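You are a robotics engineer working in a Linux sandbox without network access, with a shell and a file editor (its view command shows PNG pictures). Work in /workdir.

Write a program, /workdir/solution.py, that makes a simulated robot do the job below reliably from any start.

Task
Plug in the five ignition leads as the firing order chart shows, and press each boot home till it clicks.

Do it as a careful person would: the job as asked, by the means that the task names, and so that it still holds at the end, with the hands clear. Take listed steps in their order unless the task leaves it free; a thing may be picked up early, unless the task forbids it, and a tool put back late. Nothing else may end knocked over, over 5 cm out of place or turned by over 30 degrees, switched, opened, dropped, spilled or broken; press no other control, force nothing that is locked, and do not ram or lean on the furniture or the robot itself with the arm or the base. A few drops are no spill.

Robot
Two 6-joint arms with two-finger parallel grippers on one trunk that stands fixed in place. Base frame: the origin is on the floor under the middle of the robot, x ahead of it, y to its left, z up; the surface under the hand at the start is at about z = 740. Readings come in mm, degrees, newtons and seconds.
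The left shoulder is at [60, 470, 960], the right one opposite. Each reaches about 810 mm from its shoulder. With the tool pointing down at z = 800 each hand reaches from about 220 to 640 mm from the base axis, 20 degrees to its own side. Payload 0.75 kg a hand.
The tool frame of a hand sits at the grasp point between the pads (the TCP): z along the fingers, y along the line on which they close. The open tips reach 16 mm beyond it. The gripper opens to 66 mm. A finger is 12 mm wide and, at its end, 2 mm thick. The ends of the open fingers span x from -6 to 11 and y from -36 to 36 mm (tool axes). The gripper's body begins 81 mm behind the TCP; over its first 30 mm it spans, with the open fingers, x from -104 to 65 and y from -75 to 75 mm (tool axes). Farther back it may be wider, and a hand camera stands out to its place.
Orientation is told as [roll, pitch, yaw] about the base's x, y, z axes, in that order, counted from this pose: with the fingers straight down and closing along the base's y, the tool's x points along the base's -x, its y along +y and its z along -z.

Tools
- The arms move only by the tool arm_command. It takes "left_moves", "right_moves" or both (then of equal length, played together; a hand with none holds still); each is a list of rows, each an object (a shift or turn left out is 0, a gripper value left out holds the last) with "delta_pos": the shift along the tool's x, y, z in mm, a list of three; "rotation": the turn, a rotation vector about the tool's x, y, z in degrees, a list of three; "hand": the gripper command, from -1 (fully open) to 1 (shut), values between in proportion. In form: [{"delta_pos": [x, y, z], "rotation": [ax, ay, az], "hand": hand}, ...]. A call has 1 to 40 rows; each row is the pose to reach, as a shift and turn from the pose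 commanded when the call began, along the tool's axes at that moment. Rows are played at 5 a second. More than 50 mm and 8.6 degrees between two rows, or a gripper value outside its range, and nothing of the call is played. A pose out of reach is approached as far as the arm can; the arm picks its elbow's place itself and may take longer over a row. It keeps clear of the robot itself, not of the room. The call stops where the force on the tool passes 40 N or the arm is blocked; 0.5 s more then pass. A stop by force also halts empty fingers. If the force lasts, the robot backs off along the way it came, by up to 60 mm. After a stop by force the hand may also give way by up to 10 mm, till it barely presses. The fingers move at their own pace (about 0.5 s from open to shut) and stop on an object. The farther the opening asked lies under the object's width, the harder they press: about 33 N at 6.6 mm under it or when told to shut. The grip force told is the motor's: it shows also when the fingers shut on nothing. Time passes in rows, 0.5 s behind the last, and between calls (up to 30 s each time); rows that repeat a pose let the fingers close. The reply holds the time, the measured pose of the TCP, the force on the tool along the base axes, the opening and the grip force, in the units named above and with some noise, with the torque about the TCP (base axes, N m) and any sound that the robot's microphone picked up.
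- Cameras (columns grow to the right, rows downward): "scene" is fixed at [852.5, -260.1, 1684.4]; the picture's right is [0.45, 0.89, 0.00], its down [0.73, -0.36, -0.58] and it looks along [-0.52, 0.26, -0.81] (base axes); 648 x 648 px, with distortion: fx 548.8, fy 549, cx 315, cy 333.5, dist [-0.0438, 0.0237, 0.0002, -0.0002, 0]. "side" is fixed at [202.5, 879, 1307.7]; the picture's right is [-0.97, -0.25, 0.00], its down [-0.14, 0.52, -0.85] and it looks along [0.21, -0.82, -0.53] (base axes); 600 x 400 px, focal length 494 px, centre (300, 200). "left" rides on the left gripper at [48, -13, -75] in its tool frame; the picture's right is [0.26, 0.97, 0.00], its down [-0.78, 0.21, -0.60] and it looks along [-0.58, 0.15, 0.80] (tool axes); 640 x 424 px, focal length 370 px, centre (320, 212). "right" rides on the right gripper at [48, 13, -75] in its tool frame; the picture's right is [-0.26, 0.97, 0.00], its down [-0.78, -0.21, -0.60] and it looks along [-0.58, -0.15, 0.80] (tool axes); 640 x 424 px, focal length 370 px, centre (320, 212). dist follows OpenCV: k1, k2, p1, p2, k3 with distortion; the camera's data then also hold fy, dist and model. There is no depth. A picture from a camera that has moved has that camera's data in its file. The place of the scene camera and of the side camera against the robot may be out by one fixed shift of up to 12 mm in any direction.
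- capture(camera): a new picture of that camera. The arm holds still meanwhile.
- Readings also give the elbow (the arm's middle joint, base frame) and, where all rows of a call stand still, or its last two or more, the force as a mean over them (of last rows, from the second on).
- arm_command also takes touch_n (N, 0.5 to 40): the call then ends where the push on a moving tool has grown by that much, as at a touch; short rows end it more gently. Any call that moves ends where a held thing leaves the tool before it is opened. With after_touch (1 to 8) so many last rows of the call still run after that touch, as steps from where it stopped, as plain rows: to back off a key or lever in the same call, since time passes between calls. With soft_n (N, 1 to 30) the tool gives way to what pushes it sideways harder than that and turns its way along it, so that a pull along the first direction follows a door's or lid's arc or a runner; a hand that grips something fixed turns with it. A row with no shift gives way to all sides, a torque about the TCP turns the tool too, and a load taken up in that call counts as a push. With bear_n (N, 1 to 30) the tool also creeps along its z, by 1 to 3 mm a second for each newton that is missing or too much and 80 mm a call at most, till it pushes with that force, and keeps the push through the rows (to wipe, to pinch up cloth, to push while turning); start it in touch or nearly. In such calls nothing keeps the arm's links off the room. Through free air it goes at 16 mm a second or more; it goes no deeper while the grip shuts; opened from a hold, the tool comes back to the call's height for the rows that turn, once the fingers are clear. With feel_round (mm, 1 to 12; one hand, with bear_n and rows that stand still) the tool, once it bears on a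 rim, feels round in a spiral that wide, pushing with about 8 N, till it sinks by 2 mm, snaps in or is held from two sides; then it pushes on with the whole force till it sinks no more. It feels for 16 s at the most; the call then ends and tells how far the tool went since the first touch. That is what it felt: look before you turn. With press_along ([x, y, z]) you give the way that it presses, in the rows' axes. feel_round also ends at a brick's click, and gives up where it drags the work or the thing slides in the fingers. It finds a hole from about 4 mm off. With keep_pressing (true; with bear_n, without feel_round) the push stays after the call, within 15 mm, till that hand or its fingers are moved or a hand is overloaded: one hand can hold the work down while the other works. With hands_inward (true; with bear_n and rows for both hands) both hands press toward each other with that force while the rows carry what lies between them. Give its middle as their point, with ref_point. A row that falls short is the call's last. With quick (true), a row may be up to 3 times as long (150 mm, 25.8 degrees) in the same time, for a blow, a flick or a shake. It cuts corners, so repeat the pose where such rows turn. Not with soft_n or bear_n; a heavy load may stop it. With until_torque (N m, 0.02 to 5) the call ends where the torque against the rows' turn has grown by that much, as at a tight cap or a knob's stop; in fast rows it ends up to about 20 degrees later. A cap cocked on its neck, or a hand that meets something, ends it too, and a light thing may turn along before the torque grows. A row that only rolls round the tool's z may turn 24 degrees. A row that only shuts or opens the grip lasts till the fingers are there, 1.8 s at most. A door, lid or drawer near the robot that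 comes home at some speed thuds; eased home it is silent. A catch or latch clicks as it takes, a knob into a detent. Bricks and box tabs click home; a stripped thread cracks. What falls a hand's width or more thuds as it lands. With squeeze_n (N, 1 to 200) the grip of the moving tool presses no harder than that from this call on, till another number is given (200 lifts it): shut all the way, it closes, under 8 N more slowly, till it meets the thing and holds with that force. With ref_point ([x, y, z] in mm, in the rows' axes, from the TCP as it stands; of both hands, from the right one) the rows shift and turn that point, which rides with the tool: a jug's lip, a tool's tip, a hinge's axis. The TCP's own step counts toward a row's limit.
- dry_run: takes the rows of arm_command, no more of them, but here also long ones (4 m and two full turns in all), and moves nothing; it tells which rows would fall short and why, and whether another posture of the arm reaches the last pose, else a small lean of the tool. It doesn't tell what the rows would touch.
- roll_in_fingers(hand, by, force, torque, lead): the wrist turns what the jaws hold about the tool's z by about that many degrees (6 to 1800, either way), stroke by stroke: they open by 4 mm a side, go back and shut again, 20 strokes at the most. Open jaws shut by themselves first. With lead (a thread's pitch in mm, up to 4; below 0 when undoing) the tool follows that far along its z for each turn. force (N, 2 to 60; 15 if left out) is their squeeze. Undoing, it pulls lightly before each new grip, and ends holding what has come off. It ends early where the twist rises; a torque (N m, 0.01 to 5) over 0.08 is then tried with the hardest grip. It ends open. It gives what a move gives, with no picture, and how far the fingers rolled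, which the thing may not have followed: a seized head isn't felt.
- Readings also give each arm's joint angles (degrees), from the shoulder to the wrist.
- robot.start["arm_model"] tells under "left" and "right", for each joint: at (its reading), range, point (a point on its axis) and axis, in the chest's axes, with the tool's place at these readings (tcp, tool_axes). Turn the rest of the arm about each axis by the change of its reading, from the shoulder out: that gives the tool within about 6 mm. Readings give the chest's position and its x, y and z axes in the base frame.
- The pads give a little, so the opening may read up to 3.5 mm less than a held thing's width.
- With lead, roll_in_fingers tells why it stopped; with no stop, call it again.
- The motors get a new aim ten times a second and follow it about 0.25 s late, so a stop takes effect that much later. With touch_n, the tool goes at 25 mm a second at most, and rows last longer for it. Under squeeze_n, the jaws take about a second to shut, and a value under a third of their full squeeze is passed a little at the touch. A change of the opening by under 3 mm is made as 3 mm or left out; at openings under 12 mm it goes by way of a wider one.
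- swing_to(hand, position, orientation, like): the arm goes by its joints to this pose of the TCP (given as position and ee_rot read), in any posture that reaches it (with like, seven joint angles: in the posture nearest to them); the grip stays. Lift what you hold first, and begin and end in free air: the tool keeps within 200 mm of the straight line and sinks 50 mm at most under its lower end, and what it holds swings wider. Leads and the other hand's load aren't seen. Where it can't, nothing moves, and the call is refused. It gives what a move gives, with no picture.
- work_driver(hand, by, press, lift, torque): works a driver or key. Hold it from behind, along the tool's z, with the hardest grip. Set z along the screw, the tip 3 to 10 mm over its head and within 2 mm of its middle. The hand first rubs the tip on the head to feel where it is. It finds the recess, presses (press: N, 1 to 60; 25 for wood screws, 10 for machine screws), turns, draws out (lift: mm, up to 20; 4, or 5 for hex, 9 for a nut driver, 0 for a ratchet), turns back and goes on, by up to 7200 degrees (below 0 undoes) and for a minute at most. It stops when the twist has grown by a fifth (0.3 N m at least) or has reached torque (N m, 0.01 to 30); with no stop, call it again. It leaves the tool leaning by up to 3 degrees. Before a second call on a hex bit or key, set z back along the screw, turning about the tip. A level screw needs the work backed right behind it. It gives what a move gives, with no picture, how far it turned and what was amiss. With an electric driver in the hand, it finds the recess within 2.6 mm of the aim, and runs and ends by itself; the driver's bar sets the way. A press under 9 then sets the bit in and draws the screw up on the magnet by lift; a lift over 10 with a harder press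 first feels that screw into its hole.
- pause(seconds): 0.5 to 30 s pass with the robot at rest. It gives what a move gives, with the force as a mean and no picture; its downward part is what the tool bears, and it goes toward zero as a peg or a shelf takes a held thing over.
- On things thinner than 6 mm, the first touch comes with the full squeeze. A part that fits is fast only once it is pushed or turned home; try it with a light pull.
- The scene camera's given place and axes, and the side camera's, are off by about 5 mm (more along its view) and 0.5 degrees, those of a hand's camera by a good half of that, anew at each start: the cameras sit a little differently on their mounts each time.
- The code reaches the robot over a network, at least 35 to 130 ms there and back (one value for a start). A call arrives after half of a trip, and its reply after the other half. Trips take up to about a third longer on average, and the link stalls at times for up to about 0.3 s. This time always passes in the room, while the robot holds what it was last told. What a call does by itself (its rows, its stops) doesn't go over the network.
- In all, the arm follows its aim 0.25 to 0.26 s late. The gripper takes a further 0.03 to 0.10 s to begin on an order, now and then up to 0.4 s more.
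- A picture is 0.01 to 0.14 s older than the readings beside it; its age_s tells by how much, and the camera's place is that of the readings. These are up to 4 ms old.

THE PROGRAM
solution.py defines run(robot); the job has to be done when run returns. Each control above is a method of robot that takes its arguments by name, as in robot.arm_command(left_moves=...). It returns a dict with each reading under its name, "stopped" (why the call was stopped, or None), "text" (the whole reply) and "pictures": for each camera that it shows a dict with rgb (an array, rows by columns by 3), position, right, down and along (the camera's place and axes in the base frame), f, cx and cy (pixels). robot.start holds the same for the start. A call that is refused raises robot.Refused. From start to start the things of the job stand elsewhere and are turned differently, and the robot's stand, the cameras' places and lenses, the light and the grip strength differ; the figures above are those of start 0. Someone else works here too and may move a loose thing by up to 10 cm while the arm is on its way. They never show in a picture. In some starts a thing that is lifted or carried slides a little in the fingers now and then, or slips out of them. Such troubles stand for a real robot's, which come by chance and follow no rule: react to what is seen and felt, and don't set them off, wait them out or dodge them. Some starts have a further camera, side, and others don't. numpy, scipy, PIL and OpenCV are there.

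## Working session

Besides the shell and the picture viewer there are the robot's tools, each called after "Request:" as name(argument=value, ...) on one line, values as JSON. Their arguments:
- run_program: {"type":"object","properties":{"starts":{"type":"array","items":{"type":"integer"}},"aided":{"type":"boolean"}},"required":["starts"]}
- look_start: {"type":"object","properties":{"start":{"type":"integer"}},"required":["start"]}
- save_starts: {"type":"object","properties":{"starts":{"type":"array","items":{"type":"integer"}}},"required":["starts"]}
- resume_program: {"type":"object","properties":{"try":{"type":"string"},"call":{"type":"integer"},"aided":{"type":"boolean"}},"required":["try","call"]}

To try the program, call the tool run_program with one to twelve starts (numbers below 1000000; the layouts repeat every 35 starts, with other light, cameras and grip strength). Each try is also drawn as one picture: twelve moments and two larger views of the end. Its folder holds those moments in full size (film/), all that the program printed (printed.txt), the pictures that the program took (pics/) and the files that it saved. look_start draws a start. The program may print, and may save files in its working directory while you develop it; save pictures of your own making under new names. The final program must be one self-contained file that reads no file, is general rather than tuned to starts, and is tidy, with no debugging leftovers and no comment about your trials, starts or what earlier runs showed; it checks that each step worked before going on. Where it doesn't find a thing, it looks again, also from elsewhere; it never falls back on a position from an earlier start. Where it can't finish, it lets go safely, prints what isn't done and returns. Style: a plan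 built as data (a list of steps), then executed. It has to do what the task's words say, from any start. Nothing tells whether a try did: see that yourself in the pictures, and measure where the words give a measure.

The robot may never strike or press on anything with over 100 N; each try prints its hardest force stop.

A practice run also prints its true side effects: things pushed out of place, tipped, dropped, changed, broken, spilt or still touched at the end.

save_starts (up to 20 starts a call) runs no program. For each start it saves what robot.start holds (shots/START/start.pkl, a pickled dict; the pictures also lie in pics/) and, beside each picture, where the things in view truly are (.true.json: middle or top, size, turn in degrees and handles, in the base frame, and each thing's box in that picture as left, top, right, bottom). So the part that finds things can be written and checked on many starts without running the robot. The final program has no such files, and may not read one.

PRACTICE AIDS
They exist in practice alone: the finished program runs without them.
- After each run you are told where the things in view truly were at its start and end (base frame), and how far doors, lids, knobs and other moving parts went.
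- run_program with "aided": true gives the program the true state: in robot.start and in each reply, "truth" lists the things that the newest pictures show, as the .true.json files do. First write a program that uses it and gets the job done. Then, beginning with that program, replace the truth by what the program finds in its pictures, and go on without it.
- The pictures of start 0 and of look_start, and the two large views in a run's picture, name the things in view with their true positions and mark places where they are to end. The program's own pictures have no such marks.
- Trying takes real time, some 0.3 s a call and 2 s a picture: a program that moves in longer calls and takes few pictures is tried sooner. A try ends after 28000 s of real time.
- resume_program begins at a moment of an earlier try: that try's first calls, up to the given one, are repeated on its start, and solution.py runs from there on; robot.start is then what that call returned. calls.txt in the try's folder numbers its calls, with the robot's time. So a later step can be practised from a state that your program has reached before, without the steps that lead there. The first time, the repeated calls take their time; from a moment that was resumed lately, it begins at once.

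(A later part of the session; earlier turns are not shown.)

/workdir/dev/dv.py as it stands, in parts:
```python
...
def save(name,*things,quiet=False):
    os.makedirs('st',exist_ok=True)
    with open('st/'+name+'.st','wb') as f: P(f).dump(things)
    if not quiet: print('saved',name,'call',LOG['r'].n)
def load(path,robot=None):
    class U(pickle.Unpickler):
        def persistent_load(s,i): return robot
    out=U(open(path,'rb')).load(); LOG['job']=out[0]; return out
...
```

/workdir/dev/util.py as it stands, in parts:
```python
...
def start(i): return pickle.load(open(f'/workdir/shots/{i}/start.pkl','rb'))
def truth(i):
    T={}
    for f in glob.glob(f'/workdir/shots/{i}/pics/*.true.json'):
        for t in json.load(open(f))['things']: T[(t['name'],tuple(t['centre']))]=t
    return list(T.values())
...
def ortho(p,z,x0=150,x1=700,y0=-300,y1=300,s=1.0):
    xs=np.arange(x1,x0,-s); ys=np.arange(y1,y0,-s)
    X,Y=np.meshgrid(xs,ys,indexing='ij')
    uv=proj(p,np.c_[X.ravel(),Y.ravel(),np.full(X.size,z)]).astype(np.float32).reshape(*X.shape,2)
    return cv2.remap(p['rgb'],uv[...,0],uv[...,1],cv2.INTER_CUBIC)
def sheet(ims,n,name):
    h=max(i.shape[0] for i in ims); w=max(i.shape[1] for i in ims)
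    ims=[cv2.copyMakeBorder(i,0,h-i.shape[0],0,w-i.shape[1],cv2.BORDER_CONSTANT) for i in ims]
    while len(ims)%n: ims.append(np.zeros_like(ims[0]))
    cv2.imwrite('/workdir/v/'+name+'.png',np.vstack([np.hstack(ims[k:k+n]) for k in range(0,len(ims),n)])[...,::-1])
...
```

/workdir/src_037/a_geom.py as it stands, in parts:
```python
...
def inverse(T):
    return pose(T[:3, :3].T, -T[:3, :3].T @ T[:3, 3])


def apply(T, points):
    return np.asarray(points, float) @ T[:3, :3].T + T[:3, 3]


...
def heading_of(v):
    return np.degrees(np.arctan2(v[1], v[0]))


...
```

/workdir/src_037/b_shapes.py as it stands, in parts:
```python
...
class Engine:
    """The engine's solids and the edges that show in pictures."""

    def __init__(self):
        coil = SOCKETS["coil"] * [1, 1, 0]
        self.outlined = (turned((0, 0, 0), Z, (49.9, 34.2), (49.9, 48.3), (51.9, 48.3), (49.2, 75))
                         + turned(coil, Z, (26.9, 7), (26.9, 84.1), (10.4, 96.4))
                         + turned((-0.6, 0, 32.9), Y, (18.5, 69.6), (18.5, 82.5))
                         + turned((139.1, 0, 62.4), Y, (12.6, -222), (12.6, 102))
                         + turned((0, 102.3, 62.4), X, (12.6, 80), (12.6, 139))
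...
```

```bash
cd /workdir; sed -n 294,406p src/f_job.py; sed -n 195,286p runs/037_start52/log.txt | cut -c1-260
```

```text
                    raise Trouble("the boot is no longer where it was")
                frame = boot_pose(seen.pose[:3, 3], seen.pose[:3, 2])
            if height == 75:
                grasp = Grasp(end.angle, 0, BITE, np.clip(2 * free_flanks(view, boot, frame) - 7, 2 * boot.radius + 5.5, 34))
        note("grasp", grasp)
        self.close(end, grasp.hold)
        arm.move(arm.way_out)

    def close(self, end, hold):
        arm, opening = end.arm, end.arm.opening
        arm.grip(0)
        note("width", arm.width)
        if not 2 * end.boot.radius - 4.5 < arm.width < 2 * end.boot.radius + 1.5:
            arm.grip(opening)
            raise Trouble(f"the {arm.name} hand did not close on the boot alone")
        arm.boot, arm.hold, self.ends[arm], self.joins = end.boot, hold, end, 0

    def measure_hold(self, arm):
        """See how the boot sits in the fingers; gives the picture, or None if the boot is not made out."""
        view, boot, frame = arm.look(), arm.boot, arm.tool @ arm.hold
        guesses = np.array([frame @ nudge([pivot, 0, 0, 0, bite, slide]) for pivot in range(-40, 41, 8)
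                            for bite in range(-9, 10, 3) for slide in range(-18, 19, 3)])
        scores = likeness(view, boot, guesses[:, :3, 3], guesses[:, :3, 2])
        fits = [fit_boot(view, boot, guess, [5, 2, 1, 1, 2.5, 4]) for guess in [frame, *guesses[np.argsort(-scores)[:5]]]]
        best = fit_boot(view, boot, max(fits, key=lambda fit: fit.count).pose, [5, 2, 1, 1, 2.5, 4], 1)
        note("hold", arm.name, gap(frame, best.pose), round(best.share, 2), [round(f.count) for f in fits], arm.width)
        if best.share < 0.33 or arm.width < 2 * boot.radius - 5.5:
            return None
        arm.hold = squared_hold(inverse(arm.tool) @ best.pose)
        return view

    def let_go(self, arm):
        """Lay the held boot down, beside the engine or as near the table as its cable allows, and open the hand."""
        anchor = arm.other.tool[:3, 3] if arm.other.boot else self.anchor
        if anchor is None:
            self.lift(arm)
            self.empty.clear()
            lean, heading = min(angle_between(arm.hold[:3, 2], Z) - 90, 0), 10 * arm.side
            over = self.try_to_go(arm, (pose(leaning(heading, 15), [x, 335 * arm.side - 65, 380]) for x in (-50, -10)))
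            goals = [] if over is None else [pose(leaning(heading, lean * share), [*over[:2, 3], 28]) for share in (0.7, 0)]
        else:
            goals = [pose(leaning(-arm.side * heading, 15), [self.meeting(arm)[0], anchor[1] + arm.side * out, up])
                     for up in (45, 90, 140, 190) for out in (170, 120, 220) for heading in (30, 60)]
        self.try_to_go(arm, goals, tries=20)
        note("let go", arm.tool[:3, 3])
        arm.grip(OPEN - 16)
        arm.way_out = arm.tool @ nudge([0, 0, 0, 0, 0, -50])
        self.clear_hands()

    # Taking the other end

    @staticmethod
    def meeting(holder):
        """Where the second hand takes a boot that hangs from this one."""
        return np.array([-120, holder.base[1, 3] + 20 * holder.side, 135])

    def lift(self, arm):
        """Raise the held lead till it hangs free."""
        if arm.tool[2, 3] < 300:
            self.try_to_go(arm, (shifted(arm.tool, Z * up) for up in (290, 220, 150)), tries=1)
            self.try_to_go(arm, (pose(leaning(facing(arm.tool), lean), [*arm.tool[:2, 3], 380]) for lean in (15, 30, 45)))

    def shake(self, arm):
        """Tip the hand every way, so that a boot that is caught on it drops free."""
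        start = shifted(arm.tool, 50 * Z)
        for tip in (-50 * Y, 65 * X, -65 * X, 50 * Y):
            self.try_to_go(arm, (pose(start[:3, :3] @ turn(share * tip), start[:3, 3]) for share in (1, 0.7, 0.4)), tries=1)

    def present(self, arm, lean):
        """Hold the lead up so that its other boot hangs about at the meeting place."""
        lean += max(angle_between(arm.hold[:3, 2], Z) - 60, 0)
        self.go(arm, (pose(leaning(heading, lean + more), self.meeting(arm) - turn(Z * heading) @ HANG[arm.boot])
                      for more in (0, 10, 20) for heading in -arm.side * np.array([55, 70, 85])))
        arm.rest(1)

    def hanging_cable(self, holder, boot, frame):
        return cable_between((holder.boot, holder.tool @ holder.hold), (boot, frame), self.lead.length)

    def sight_hanging(self, arm, boot, place, views, enough):
        """Look at a hanging boot from side after side, till two sightings agree or one scores enough."""
        cable, seen = self.hanging_cable(arm.other, boot, standing(place)), []
        for heading, lean, distance, within in views:
            goals = [arm.aimed(leaning(-arm.side * heading, lean + more), place, distance, 10) for more in (0, 10, -10)]
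            goals = [T for T in goals if cKDTree(cable).query(apply(T, hand_points(66, arm.side)))[0].min() > 45]
            if self.try_to_go(arm, goals, [cable], tries=40) is not None:
                found = [s for s in self.spot(arm.look(), boot, HANGING, place, within) if s.middle[2] > 35]
                note("hang", [(round(f.score, 2), f.middle, f.pose[:3, 2]) for f in found])
                pairs = [pair for pair in product(seen, found) if agree(*pair)]
                if pairs:
                    return list(max(pairs, key=lambda pair: pair[0].score + pair[1].score))
                seen = sorted(seen + found, key=lambda sighting: -sighting.score)
                if seen and seen[0].score > enough:
                    break
        return seen[:1]

    def sides_to_take(self, end, frame, cable, held):
        """Rate the ways to take a boot that hangs by this cable from a hand with the pose held; the best come first."""
        arm, first = end.arm, max(end.angle, 53)
        room, holding, rated = self.room([arm, arm.other]), arm.other.posture(held), []
        for roll in range(0, 360, 10) if holding is not None else ():
            rolled = frame @ nudge([0, 0, roll, 0, 0, 0])
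            for angle in range(first, 62 if end.boot is LONG else 72, 7):
                grasp = Grasp(angle, 0, BITE + 1.5, 50)
                # The gripper's body would push a cable aside that bows toward it.
                rubs = sum(least_distance([MOTOR, RAIL], apply(inverse(grasp.tool(rolled, back)), cable)) < 5
                           for back in range(-10, 71, 5))
                before, tool = grasp.tool(rolled, 70), grasp.tool(rolled)
                ease, path = arm.follow([before, tool], arm.posture(before)) if rubs < 6 else (-1, [])
                if ease > 0:
                    fixed, arches, holder, _, apart, _ = np.min([room.margins([path[k], holding]) for k in (0, -1)], 0)
                    behind = (tool - held)[:3, 3] @ turn(Z * facing(tool)) @ X  # how far the holder stands behind
                    spare = min(ease / 25, min(fixed, holder, apart) / 25 + 0.6, 1)
                    flaws = (0.13 * rubs + (angle - first) / (25 if end.boot is LONG else 60) + 0.5 * ramp(behind, 30, 130)
route ['right'] 1 0 109.35
v42@240 hang []
route ['right'] 1 0 43.50
v43@242 hang []
route ['right'] 1 39 96.79
v44@244 hang []
route ['right'] 1 39 66.43
v45@246 hang []
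red lead 2: the hanging boot is not to be seen
== the hands clear_hands call 246 t=0 cpu=42
route ['right'] 1 0 103.47
== red lead 3 press_home call 247 t=441 cpu=42
== red lead 3 press_home call 247 t=441 cpu=42
== red lead 4 press_home call 247 t=441 cpu=42
== red lead 4 press_home call 247 t=441 cpu=42
== red lead 2 join call 247 t=441 cpu=42
route ['left'] 1 0 68.40
route ['left'] 1 0 128.23
route ['left'] 1 0 314.91
route ['left'] 1 0 172.81
route ['left'] 1 0 21.48
route ['right'] 1 0 109.32
v46@255 hang []
route ['right'] 1 0 43.35
v47@257 hang [(0.7, [-210.91, 12.74, 141.91], [-0.5 , 0.23, -0.83])]
hang offset [ -41.18 -17.06 -207.85]
sides -55 []
sides -30 []
sides -80 []
sides -5 []
sides -105 []
sides 20 [(0.64, 123, 62), (0.35, 123, 55), (0.23, 114, 55)]
sides -130 []
sides 45 [(0.49, 2, 55), (0.29, 11, 55), (0.05, 20, 55)]
sides -155 []
route ['left'] 1 29 643.39
route ['right'] 1 39 93.69
v48@261 hang []
route ['right'] 1 39 93.45
v49@263 hang []
route ['right'] 1 39 51.77
v50@265 hang []
route ['right'] 1 0 77.88
v51@267 hang []
route ['right'] 1 0 139.21
v52@269 hang []
red lead 2: the hanging boot is not to be seen
== the hands clear_hands call 269 t=0 cpu=47
route ['right'] 1 0 133.65
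== red lead 3 press_home call 270 t=502 cpu=47
== red lead 3 press_home call 270 t=502 cpu=47
== red lead 4 press_home call 270 t=502 cpu=47
== red lead 4 press_home call 270 t=502 cpu=47
== red lead 2 join call 270 t=502 cpu=47
route ['left'] 1 0 465.88
route ['left'] 1 0 833.55
route ['left'] 1 62 314.65
route ['right'] 1 0 109.47
v53@276 hang []
route ['right'] 1 0 43.69
v54@278 hang []
route ['right'] 1 39 96.85
v55@280 hang []
route ['right'] 1 39 66.37
v56@282 hang []
red lead 2: the hanging boot is not to be seen
== the hands clear_hands call 282 t=0 cpu=49
route ['right'] 1 0 103.47
== red lead 3 press_home call 283 t=538 cpu=49
== red lead 3 press_home call 283 t=538 cpu=49
== red lead 4 press_home call 283 t=538 cpu=49
== red lead 4 press_home call 283 t=538 cpu=49
== red lead 2 join call 283 t=538 cpu=49
route ['left'] 1 62 141.49
route ['left'] 1 0 106.38
  [285 arm_command] {'stopped': 'stopped in row 11 (left hand): the force on the tool passed its limit at 45 N (the readings are from after the stop); the commanded pose is now the measured one', 'heard': 'thud'}
red lead 2: the left arm was stopped: stopped in row 11 (left hand): the force on the tool passed its limit at 45 N (the readings are from after the stop); the commanded pose is now the measured one
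== the hands clear_hands call 285 t=546 cpu=50
== red lead 3 press_home call 285 t=546 cpu=50
== red lead 3 press_home call 285 t=546 cpu=50
== red lead 4 press_home call 285 t=546 cpu=50
== red lead 4 press_home call 285 t=546 cpu=50
== red lead 2 join call 285 t=546 cpu=50
route ['left'] 1 0 97.51
route ['left'] 1 0 40.35
route ['left'] 1 0 11.31
route ['left'] 1 0 106.35
  [290 arm_command] {'stopped': 'stopped in row 11 (left hand): the force on the tool passed its limit at 72 N (the readings are from after the stop); the commanded pose is now the measured one'}
red lead 2: the left arm was stopped: stopped in row 11 (left hand): the force on the tool passed its limit at 72 N (the readings are from after the stop); the commanded pose is now the measured one
== the hands clear_hands call 290 t=557 cpu=50
== red lead 3 press_home call 290 t=557 cpu=50
== red lead 3 press_home call 290 t=557 cpu=50
```

View /workdir/runs/037_start52/film.png

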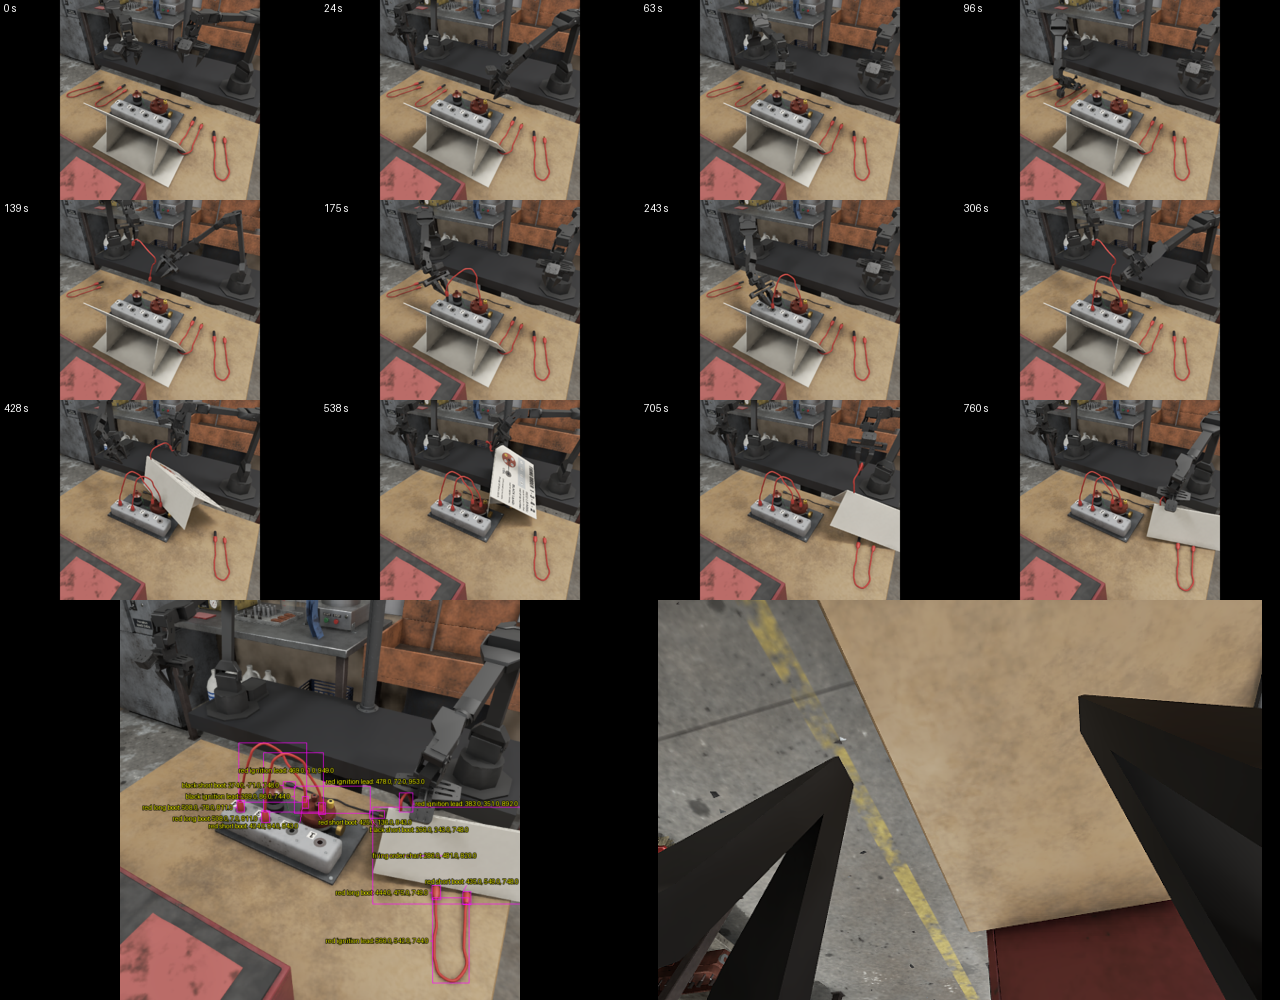

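```bash
cd /workdir; sed -n 140,196p runs/037_start52/log.txt | cut -c1-260; ls runs/037_start52/ runs/037_start52/film; grep -n "chart" -r runs/037_start52/*.txt | head
```

```text
v34@176 refind [-0.65 0.07 -0. 0.07 -0.21 -0.14] [0.79]
width 15.4
== red lead 4 approach call 177 t=319 cpu=34
v35@178 hold right [-2.83 -0.37 0. -0.59 -1.38 -0.26] 0.72 [85, 42, 41, 43, 50, 83] 16.3
ways well 4 [(71.5, 0, 0.68), (75.5, 0, 0.68), (67.5, 0, 0.68)] 51.83 5.49 -18.75
v36@179 hold left [-1.78 -0.74 0. 0.08 -0.8 -0.43] 0.59 [53, 36, 43, 54, 38, 35] 15.4
ways tower 4 [(37.5, 0, 0.88), (23.5, 0, 0.87), (-22.5, 0, 0.84)] 56.78 7.76 -18.81
route ['right', 'left'] 5 126 225.41
== red lead 4 plug call 180 t=329 cpu=37
v37@182 hold left [0.21 0.71 0. 0.12 0.23 0.53] 0.67 [59, 23, 15, 58, 59, 59] 15.2
engine [-0.02 -0.04 0.17 0.57 -0.15 -0.39] 90 0.36 [ 0.51 -0.46 0.24]
 push 1 [ 0.65 -1.46 -0.52] [-1.63 3.16 4.85]
 push 1 [ 1.39 -0.83 -1.09] [-2.1 1.26 8.37]
 push 5 [ 0.63 0.11 -4.4 ] [-2.77 1.78 9.14]
 push 5 [ 0.79 0.14 -7.67] [-1.66 1.06 7.83]
 push 5 [ 0.82 0.42 -8.85] [-4.01 3.12 11.81]
 push 9 [ 0.91 0.16 -9.13] [-4.95 3.84 13.44]
 push 13 [ 0.89 0.24 -9.32] [-3.59 1.63 14.36]
  [195 arm_command] {'heard': 'snap'}
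 push 17 [ 0.81 0.17 -14. ] [-0.93 -1.03 13.85]
pressed tower 4 [0. 0. 0.] [ 0.81 0.17 -14. ] [ 0.83 0.06 -14. ] snap
route ['left'] 1 20 155.99
== red lead 4 press_home call 199 t=357 cpu=38
== red lead 4 plug call 199 t=357 cpu=38
v38@201 hold right [-1.03 0.15 0.01 0. 0.36 0.15] 0.73 [86, 78, 66, 87, 87, 88] 16.3
engine [-0.03 0.1 0.07 -0.3 -0.14 0.77] 135 0.43 [-0.46 -0.69 0.14]
 push 1 [ 0.5 -0.3 -0.07] [1.26 1.45 3.12]
 push 1 [ 0.27 0.12 -2.92] [-1.84 -1.38 4.84]
 push 1 [ 0.17 0.32 -3.37] [-1.96 -2.12 6.88]
 push 5 [ 0.32 0.22 -4.34] [-2.14 -1.69 6.56]
 push 9 [-0.88 -0.91 -9.91] [1.43 2.3 2.85]
 push 9 [ -0.95 -0.89 -14.58] [-2.37 -0.21 6.5 ]
 push 9 [ -0.78 -0.49 -18.73] [-2.92 -1.95 7.83]
 push 9 [ -0.47 -0.52 -22.18] [-3.1 -1.7 8.47]
 push 9 [ -0.1 0.21 -23.48] [-4.47 -2.97 10.54]
 push 13 [ 0.68 1.2 -23.93] [-0.52 -0.82 11.32]
 push 17 [ 0.76 1.43 -24.77] [-3.79 -2.12 12.94]
 push 21 [ -0.35 0.09 -33.54] [ 3.07 3.39 10.49]
  [219 arm_command] {'heard': 'snap'}
 push 21 [ -0.26 0.3 -40.51] [ 2.67 3.7 11.67]
pressed well 4 [0. 0. 0.] [ -0.26 0.3 -40.51] [ 0.18 0.35 -40.51] snap
route ['right'] 1 0 143.07
== red lead 4 press_home call 223 t=390 cpu=38
== red lead 2 fetch call 223 t=390 cpu=38
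route ['left'] 1 0 47.92
v39@225 survey left 40 [(1.0, 1.0, [-20.71, 201.57, 9.26])]
route ['left'] 1 0 68.93
v40@227 refind [-0.17 -0.08 -0. 0.45 0.89 -1.47] [1.0]
v41@231 refind [-0.34 -0.02 -0. 0.25 0.02 -0.07] [0.93]
grasp Grasp(angle=np.int64(49), roll=0, bite=7.5, opening=34.0)
width 16.3
== red lead 2 join call 234 t=406 cpu=39
route ['left'] 1 0 282.04
route ['left'] 1 62 108.23
route ['left'] 1 62 173.82
route ['right'] 1 0 109.35
v42@240 hang []
runs/037_start52/:
V.pk
calls.txt
film
film.png
log.txt
pics
printed.txt
rec.pk
solution.py
st

runs/037_start52/film:
00_0s.png
01_24s.png
02_63s.png
03_96s.png
04_139s.png
05_175s.png
06_243s.png
07_306s.png
08_428s.png
09_538s.png
10_705s.png
11_760s.png
```

View /workdir/runs/037_start58/film.png

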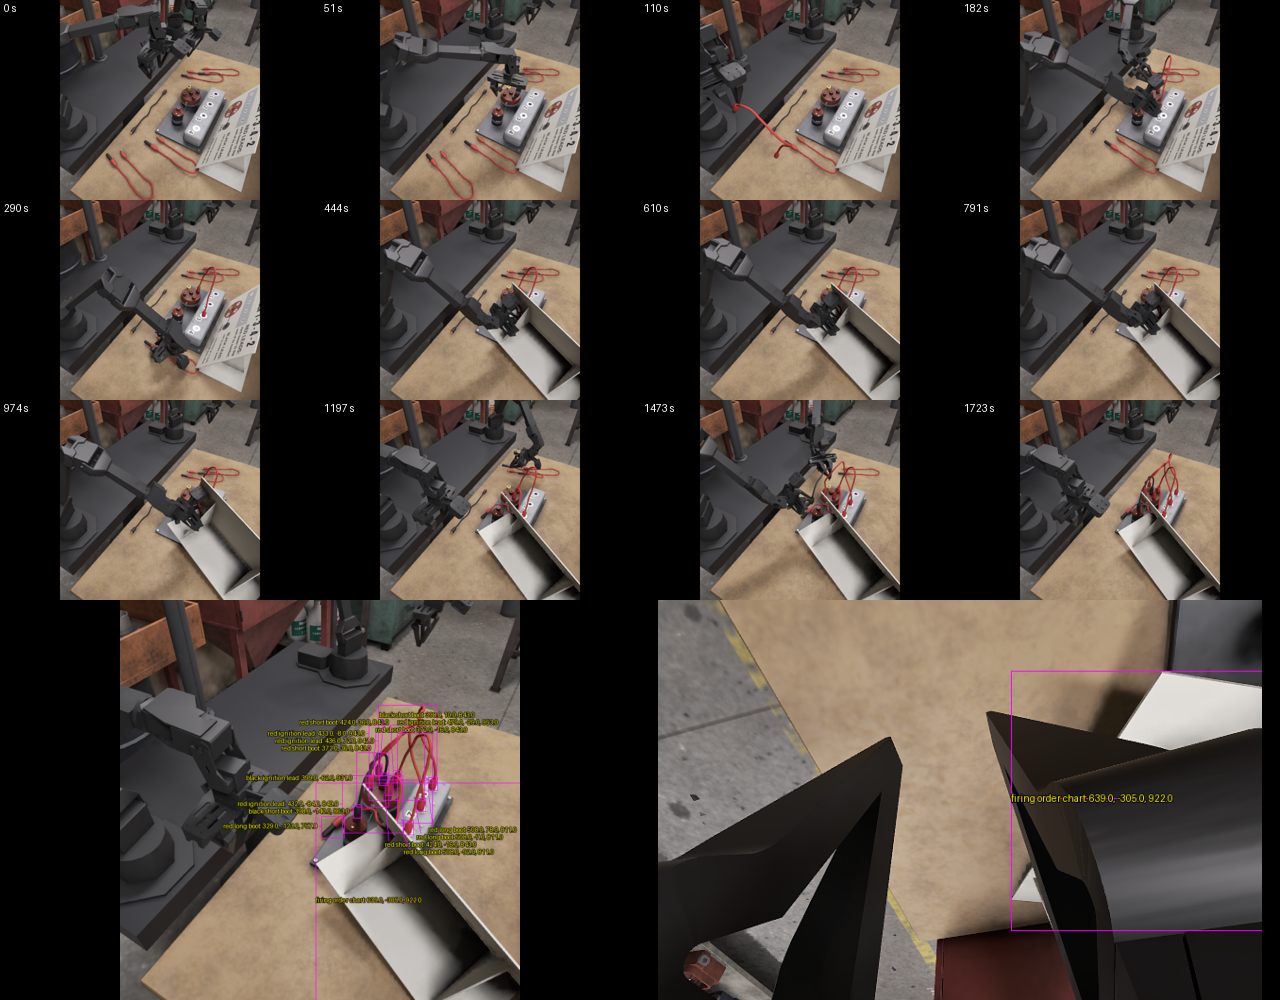

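```bash
cd /workdir; python3 - <<'E'
from PIL import Image
a=Image.open('runs/037_start52/film/07_306s.png');b=Image.open('runs/037_start52/film/08_428s.png');c=Image.open('runs/037_start58/film/04_290s.png');d=Image.open('runs/037_start58/film/00_0s.png')
print(a.size,b.size)
w,h=a.size
o=Image.new('RGB',(1400,1400))
o.paste(a.crop((250,280,600,630)).resize((700,700),Image.LANCZOS),(0,0))
o.paste(b.crop((200,100,600,500)).resize((700,700),Image.LANCZOS),(700,0))
o.paste(d.crop((298,298,648,648)).resize((700,700),Image.LANCZOS),(0,700))
o.paste(c.crop((298,298,648,648)).resize((700,700),Image.LANCZOS),(700,700))
o.save('v/a.png')
E
ls shots | head -80; cat dev/util.py | head -60
```

```text
(640, 400) (640, 400)
0
1
10
11
12
13
14
15
16
17
18
19
2
20
21
22
23
24
25
26
27
28
29
3
30
31
32
33
34
35
36
37
38
39
4
5
54
6
7
8
9
import pickle, json, glob, numpy as np, cv2
def start(i): return pickle.load(open(f'/workdir/shots/{i}/start.pkl','rb'))
def truth(i):
    T={}
    for f in glob.glob(f'/workdir/shots/{i}/pics/*.true.json'):
        for t in json.load(open(f))['things']: T[(t['name'],tuple(t['centre']))]=t
    return list(T.values())
def proj(p,P):
    P=np.atleast_2d(P)-np.array(p['position'])
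    z=P@np.array(p['along']); x=P@np.array(p['right'])/z; y=P@np.array(p['down'])/z
    if 'dist' in p:
        k1,k2,p1,p2,k3=p['dist']; r=x*x+y*y; g=1+k1*r+k2*r*r+k3*r**3
        x,y=x*g+2*p1*x*y+p2*(r+2*x*x), y*g+p1*(r+2*y*y)+2*p2*x*y
    return np.c_[p['f']*x+p['cx'],p.get('fy',p['f'])*y+p['cy']]
def ortho(p,z,x0=150,x1=700,y0=-300,y1=300,s=1.0):
    xs=np.arange(x1,x0,-s); ys=np.arange(y1,y0,-s)
    X,Y=np.meshgrid(xs,ys,indexing='ij')
    uv=proj(p,np.c_[X.ravel(),Y.ravel(),np.full(X.size,z)]).astype(np.float32).reshape(*X.shape,2)
    return cv2.remap(p['rgb'],uv[...,0],uv[...,1],cv2.INTER_CUBIC)
def sheet(ims,n,name):
    h=max(i.shape[0] for i in ims); w=max(i.shape[1] for i in ims)
    ims=[cv2.copyMakeBorder(i,0,h-i.shape[0],0,w-i.shape[1],cv2.BORDER_CONSTANT) for i in ims]
    while len(ims)%n: ims.append(np.zeros_like(ims[0]))
    cv2.imwrite('/workdir/v/'+name+'.png',np.vstack([np.hstack(ims[k:k+n]) for k in range(0,len(ims),n)])[...,::-1])
def crop_fit(v,shape,T,k=3,w=140,h=330):
    import sol
    P,_=shape.outline(sol.apply(sol.inverse(T),v.eye)); px=v.project(sol.apply(T,P)); px0=px; px=px[v.shows(px)]
    im=cv2.resize(v.rgb,None,fx=k,fy=k,interpolation=cv2.INTER_CUBIC)
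    for u in px: cv2.circle(im,tuple(np.round(u*k+(k-1)/2).astype(int)),1,(0,255,255),-1)
    m=np.clip(((px0.max(0)+px0.min(0))/2*k).astype(int),0,[im.shape[1],im.shape[0]]); im=np.pad(im,((400,400),(400,400),(0,0)))
    return im[m[1]+400-h:m[1]+400+h,m[0]+400-w:m[0]+400+w]
def mkview(v,margin=1,dz=0,tan=None):
    import sol
    w=sol.View(dict(rgb=v[2],f=370.1,cx=320,cy=212),sol.shifted(v[3],[0,0,dz]))
    for f in sol.fingers(v[5]): w.cover(sol.apply(v[4],f)+[0,0,dz],margin)
    h=w.table_hues(); w.tan=np.median(h,0) if tan is None and len(h) else tan
    return w
```

View /workdir/v/a.png

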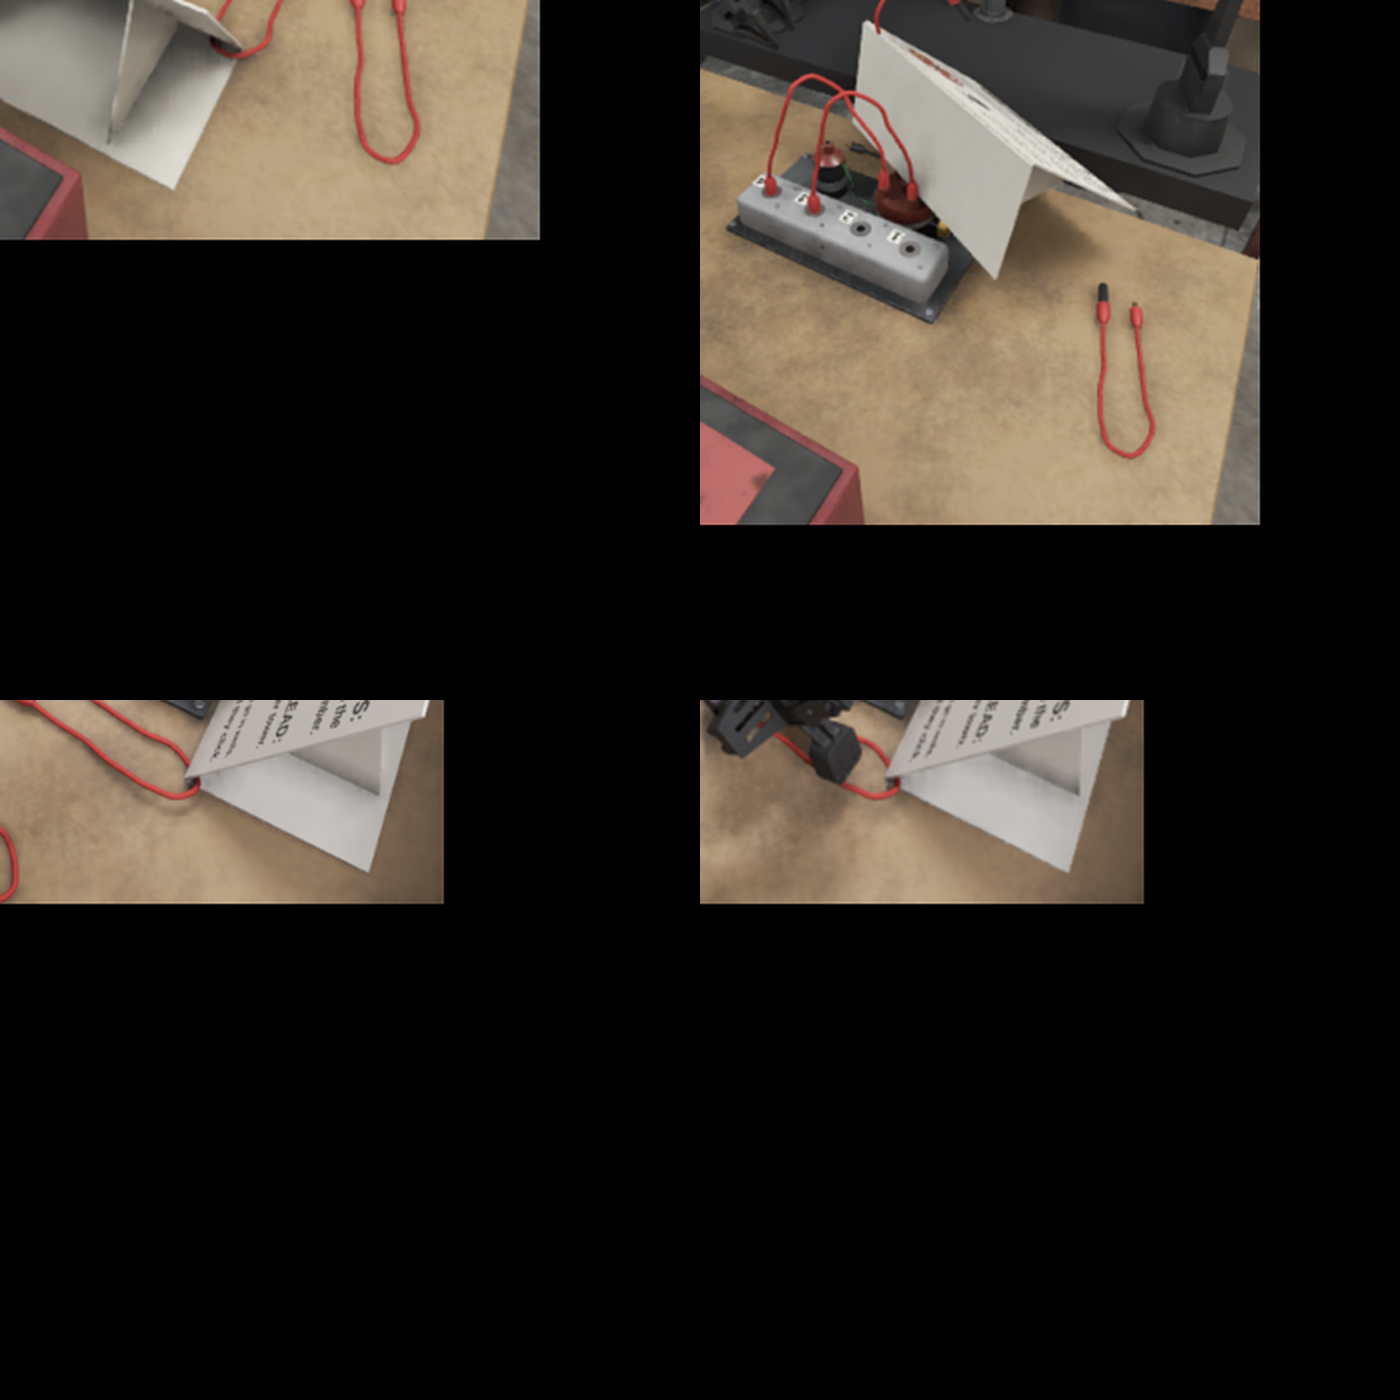

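```bash
cd /workdir/dev; cat > t30.py <<'E'
import util, numpy as np, pickle, sol, cv2
B=pickle.load(open('bases.pk','rb'))
print(type(B), (list(B.items())[0] if isinstance(B,dict) else B[0]))
for i in range(35):
    T=util.truth(i)
    c=[t for t in T if 'chart' in t['name']]
    E=B[i]
    if i==0: print(c, [t['name'] for t in T])
    for t in c[:1]:
        print(i, np.round(sol.apply(E,t['centre']),0), t.get('turn'), round(sol.heading_of(E[:3,0]),1), t.get('size'))
E
python3 t30.py
```

```text
<class 'dict'> (0, array([[ 9.99988486e-01, -4.79871021e-03,  0.00000000e+00,
        -4.06173306e+02],
       [ 4.79871021e-03,  9.99988486e-01,  0.00000000e+00,
        -6.81573313e+01],
       [ 0.00000000e+00,  0.00000000e+00,  1.00000000e+00,
        -7.40000000e+02],
       [ 0.00000000e+00,  0.00000000e+00,  0.00000000e+00,
         1.00000000e+00]]))
[] ['red ignition lead', 'red short boot', 'red long boot', 'red ignition lead', 'red short boot', 'red long boot', 'red ignition lead', 'red short boot', 'red long boot', 'red ignition lead', 'red short boot', 'red long boot', 'black ignition lead', 'black short boot', 'black short boot']
1 [ 284. -128.  133.] None -0.1 [420.0, 193.0, 265.0]
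3 [ 275. -144.  133.] None -0.5 [420.0, 193.0, 265.0]
4 [290. -15. 133.] None 0.3 [420.0, 193.0, 265.0]
5 [301.  47. 133.] None -0.0 [420.0, 193.0, 265.0]
6 [ 297. -140.  133.] None -0.4 [420.0, 193.0, 265.0]
8 [ 316. -140.  133.] None -0.4 [420.0, 193.0, 265.0]
10 [323. -78. 133.] None -0.1 [420.0, 193.0, 265.0]
14 [316. -10. 133.] None -0.4 [420.0, 193.0, 265.0]
15 [ 313. -142.  133.] None 0.1 [420.0, 193.0, 265.0]
16 [ 326. -103.  133.] None 0.0 [420.0, 193.0, 265.0]
17 [261.  36. 134.] None 0.1 [420.0, 193.0, 265.0]
18 [295.  10. 133.] None 0.2 [420.0, 193.0, 265.0]
19 [294.   1. 133.] None -0.2 [420.0, 193.0, 265.0]
20 [278. -25. 133.] None 0.6 [420.0, 193.0, 265.0]
21 [292.  64. 133.] None 0.5 [420.0, 193.0, 265.0]
22 [306. -69. 133.] None -0.0 [420.0, 193.0, 265.0]
23 [ 284. -115.  133.] None 0.2 [420.0, 193.0, 265.0]
26 [282.  23. 133.] None -0.2 [420.0, 193.0, 265.0]
27 [301.  17. 133.] None -0.1 [420.0, 193.0, 265.0]
32 [ 297. -186.  133.] None 0.4 [420.0, 193.0, 265.0]
33 [323. -93. 133.] None 0.5 [420.0, 193.0, 265.0]
```

```bash
cd /workdir/dev; cat > t31.py <<'E'
import util, numpy as np, pickle, sol, cv2, sys
B=pickle.load(open('bases.pk','rb'))
ims=[]
for i in range(int(sys.argv[1]),int(sys.argv[2])):
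    s=util.start(i); E=B[i]; o=sol.apply(sol.inverse(E),[0,0,0])
    p=s['pictures']['scene']
    im=util.ortho(p,744,o[0]-100,o[0]+330,o[1]-620,o[1]+500,2.0)
    cv2.putText(im,str(i),(5,20),0,0.7,(0,255,255),2)
    ims.append(im)
util.sheet(ims,3,'a')
E
python3 t31.py 0 18
```

```text
(no output)
```

View /workdir/v/a.png

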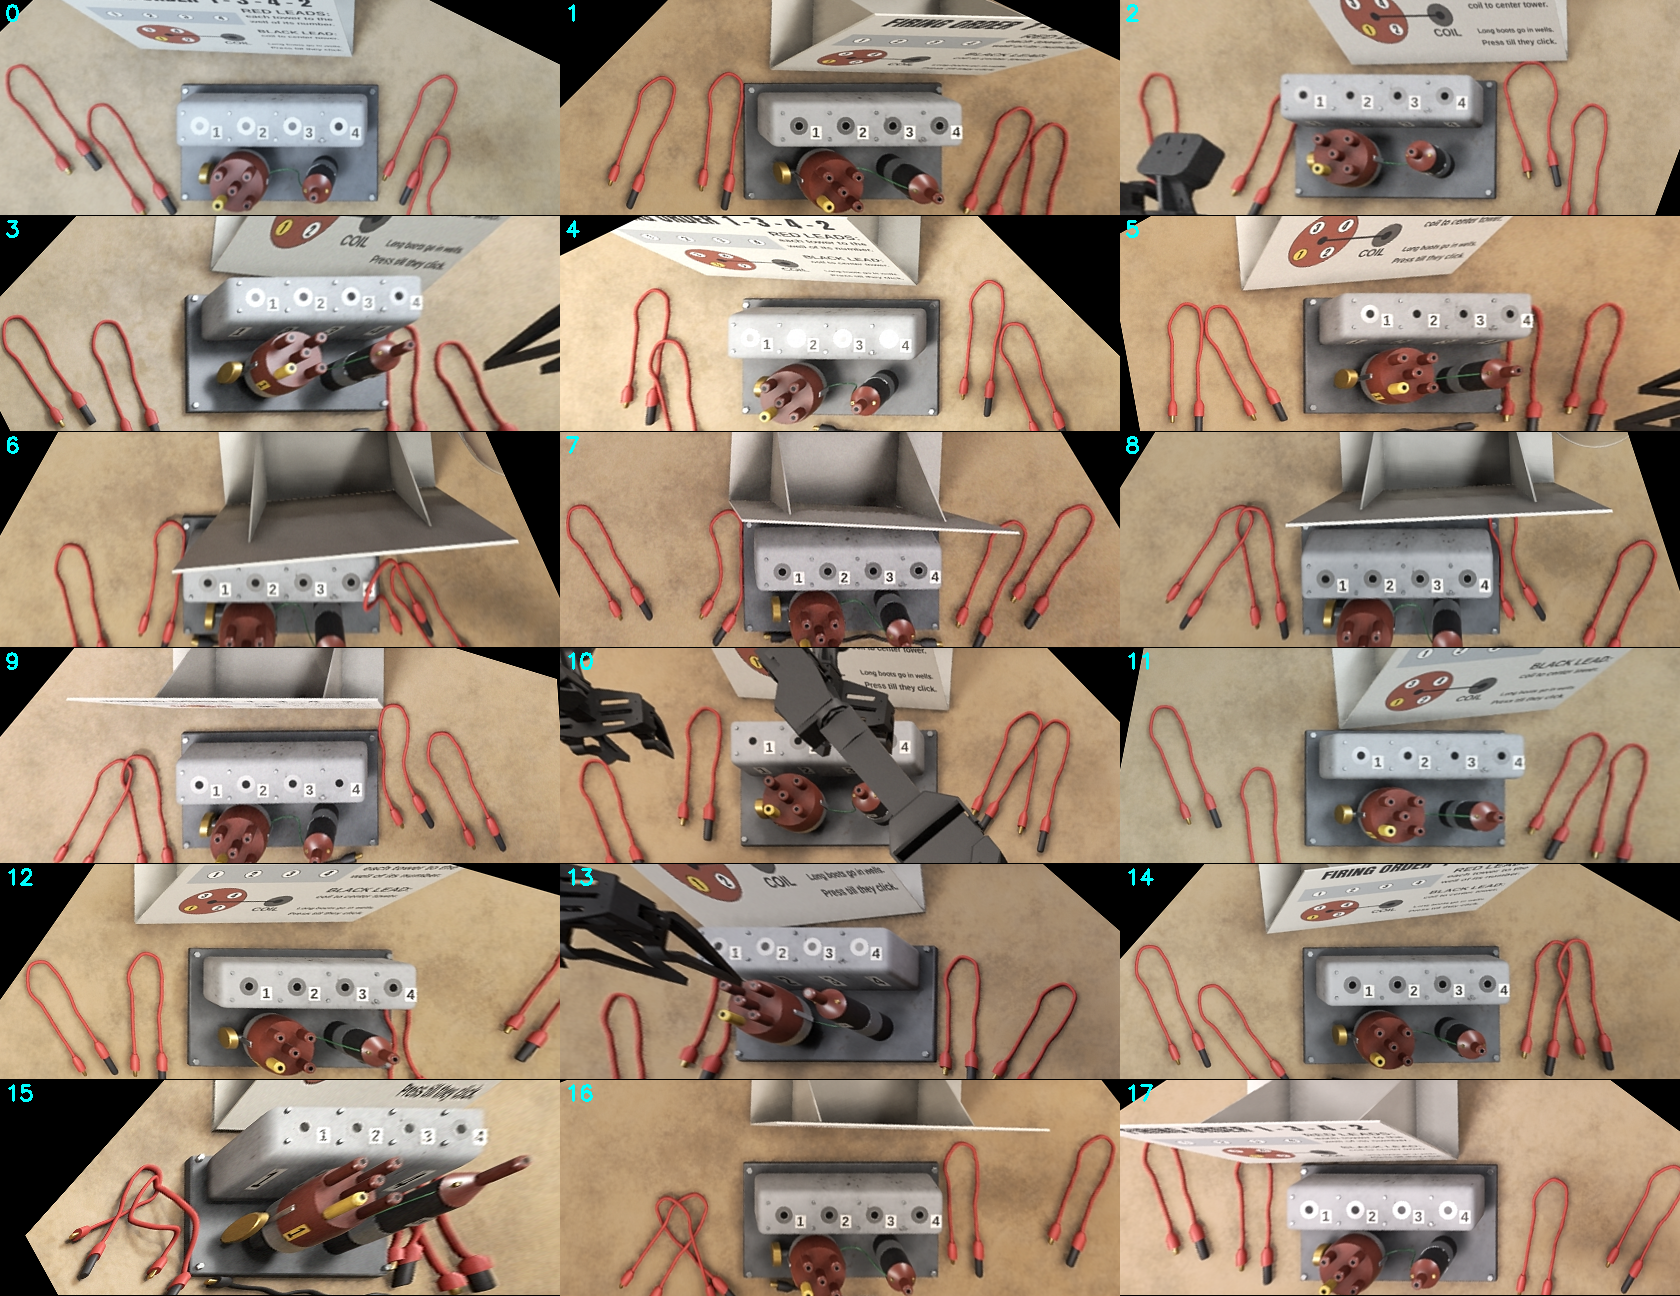

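```bash
cd /workdir/dev; python3 t31.py 18 36
```

```text
Traceback (most recent call last):
  File "/workdir/dev/t31.py", line 5, in <module>
    s=util.start(i); E=B[i]; o=sol.apply(sol.inverse(E),[0,0,0])
                       ~^^^
KeyError: 35
```

View /workdir/v/a.png

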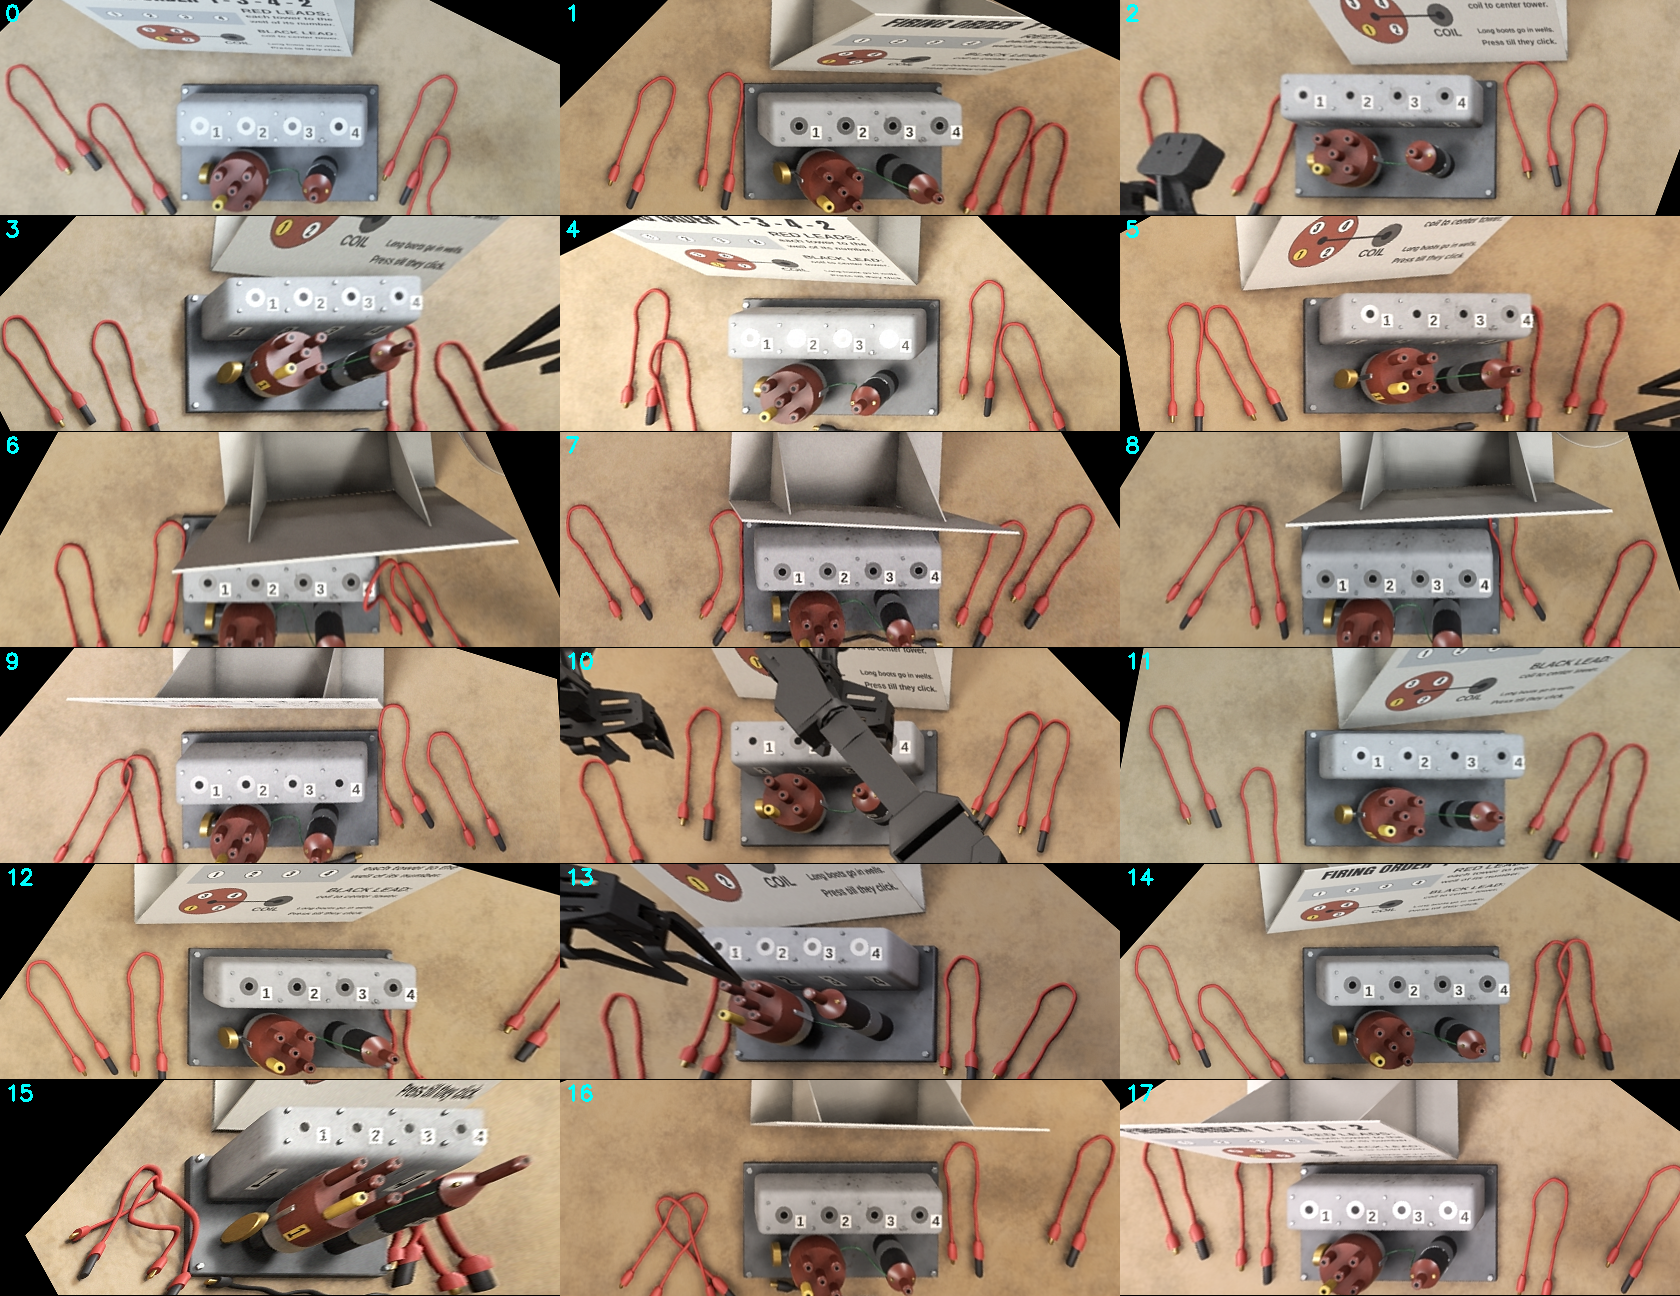

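```bash
cd /workdir/dev; python3 t31.py 18 35
```

```text
(no output)
```

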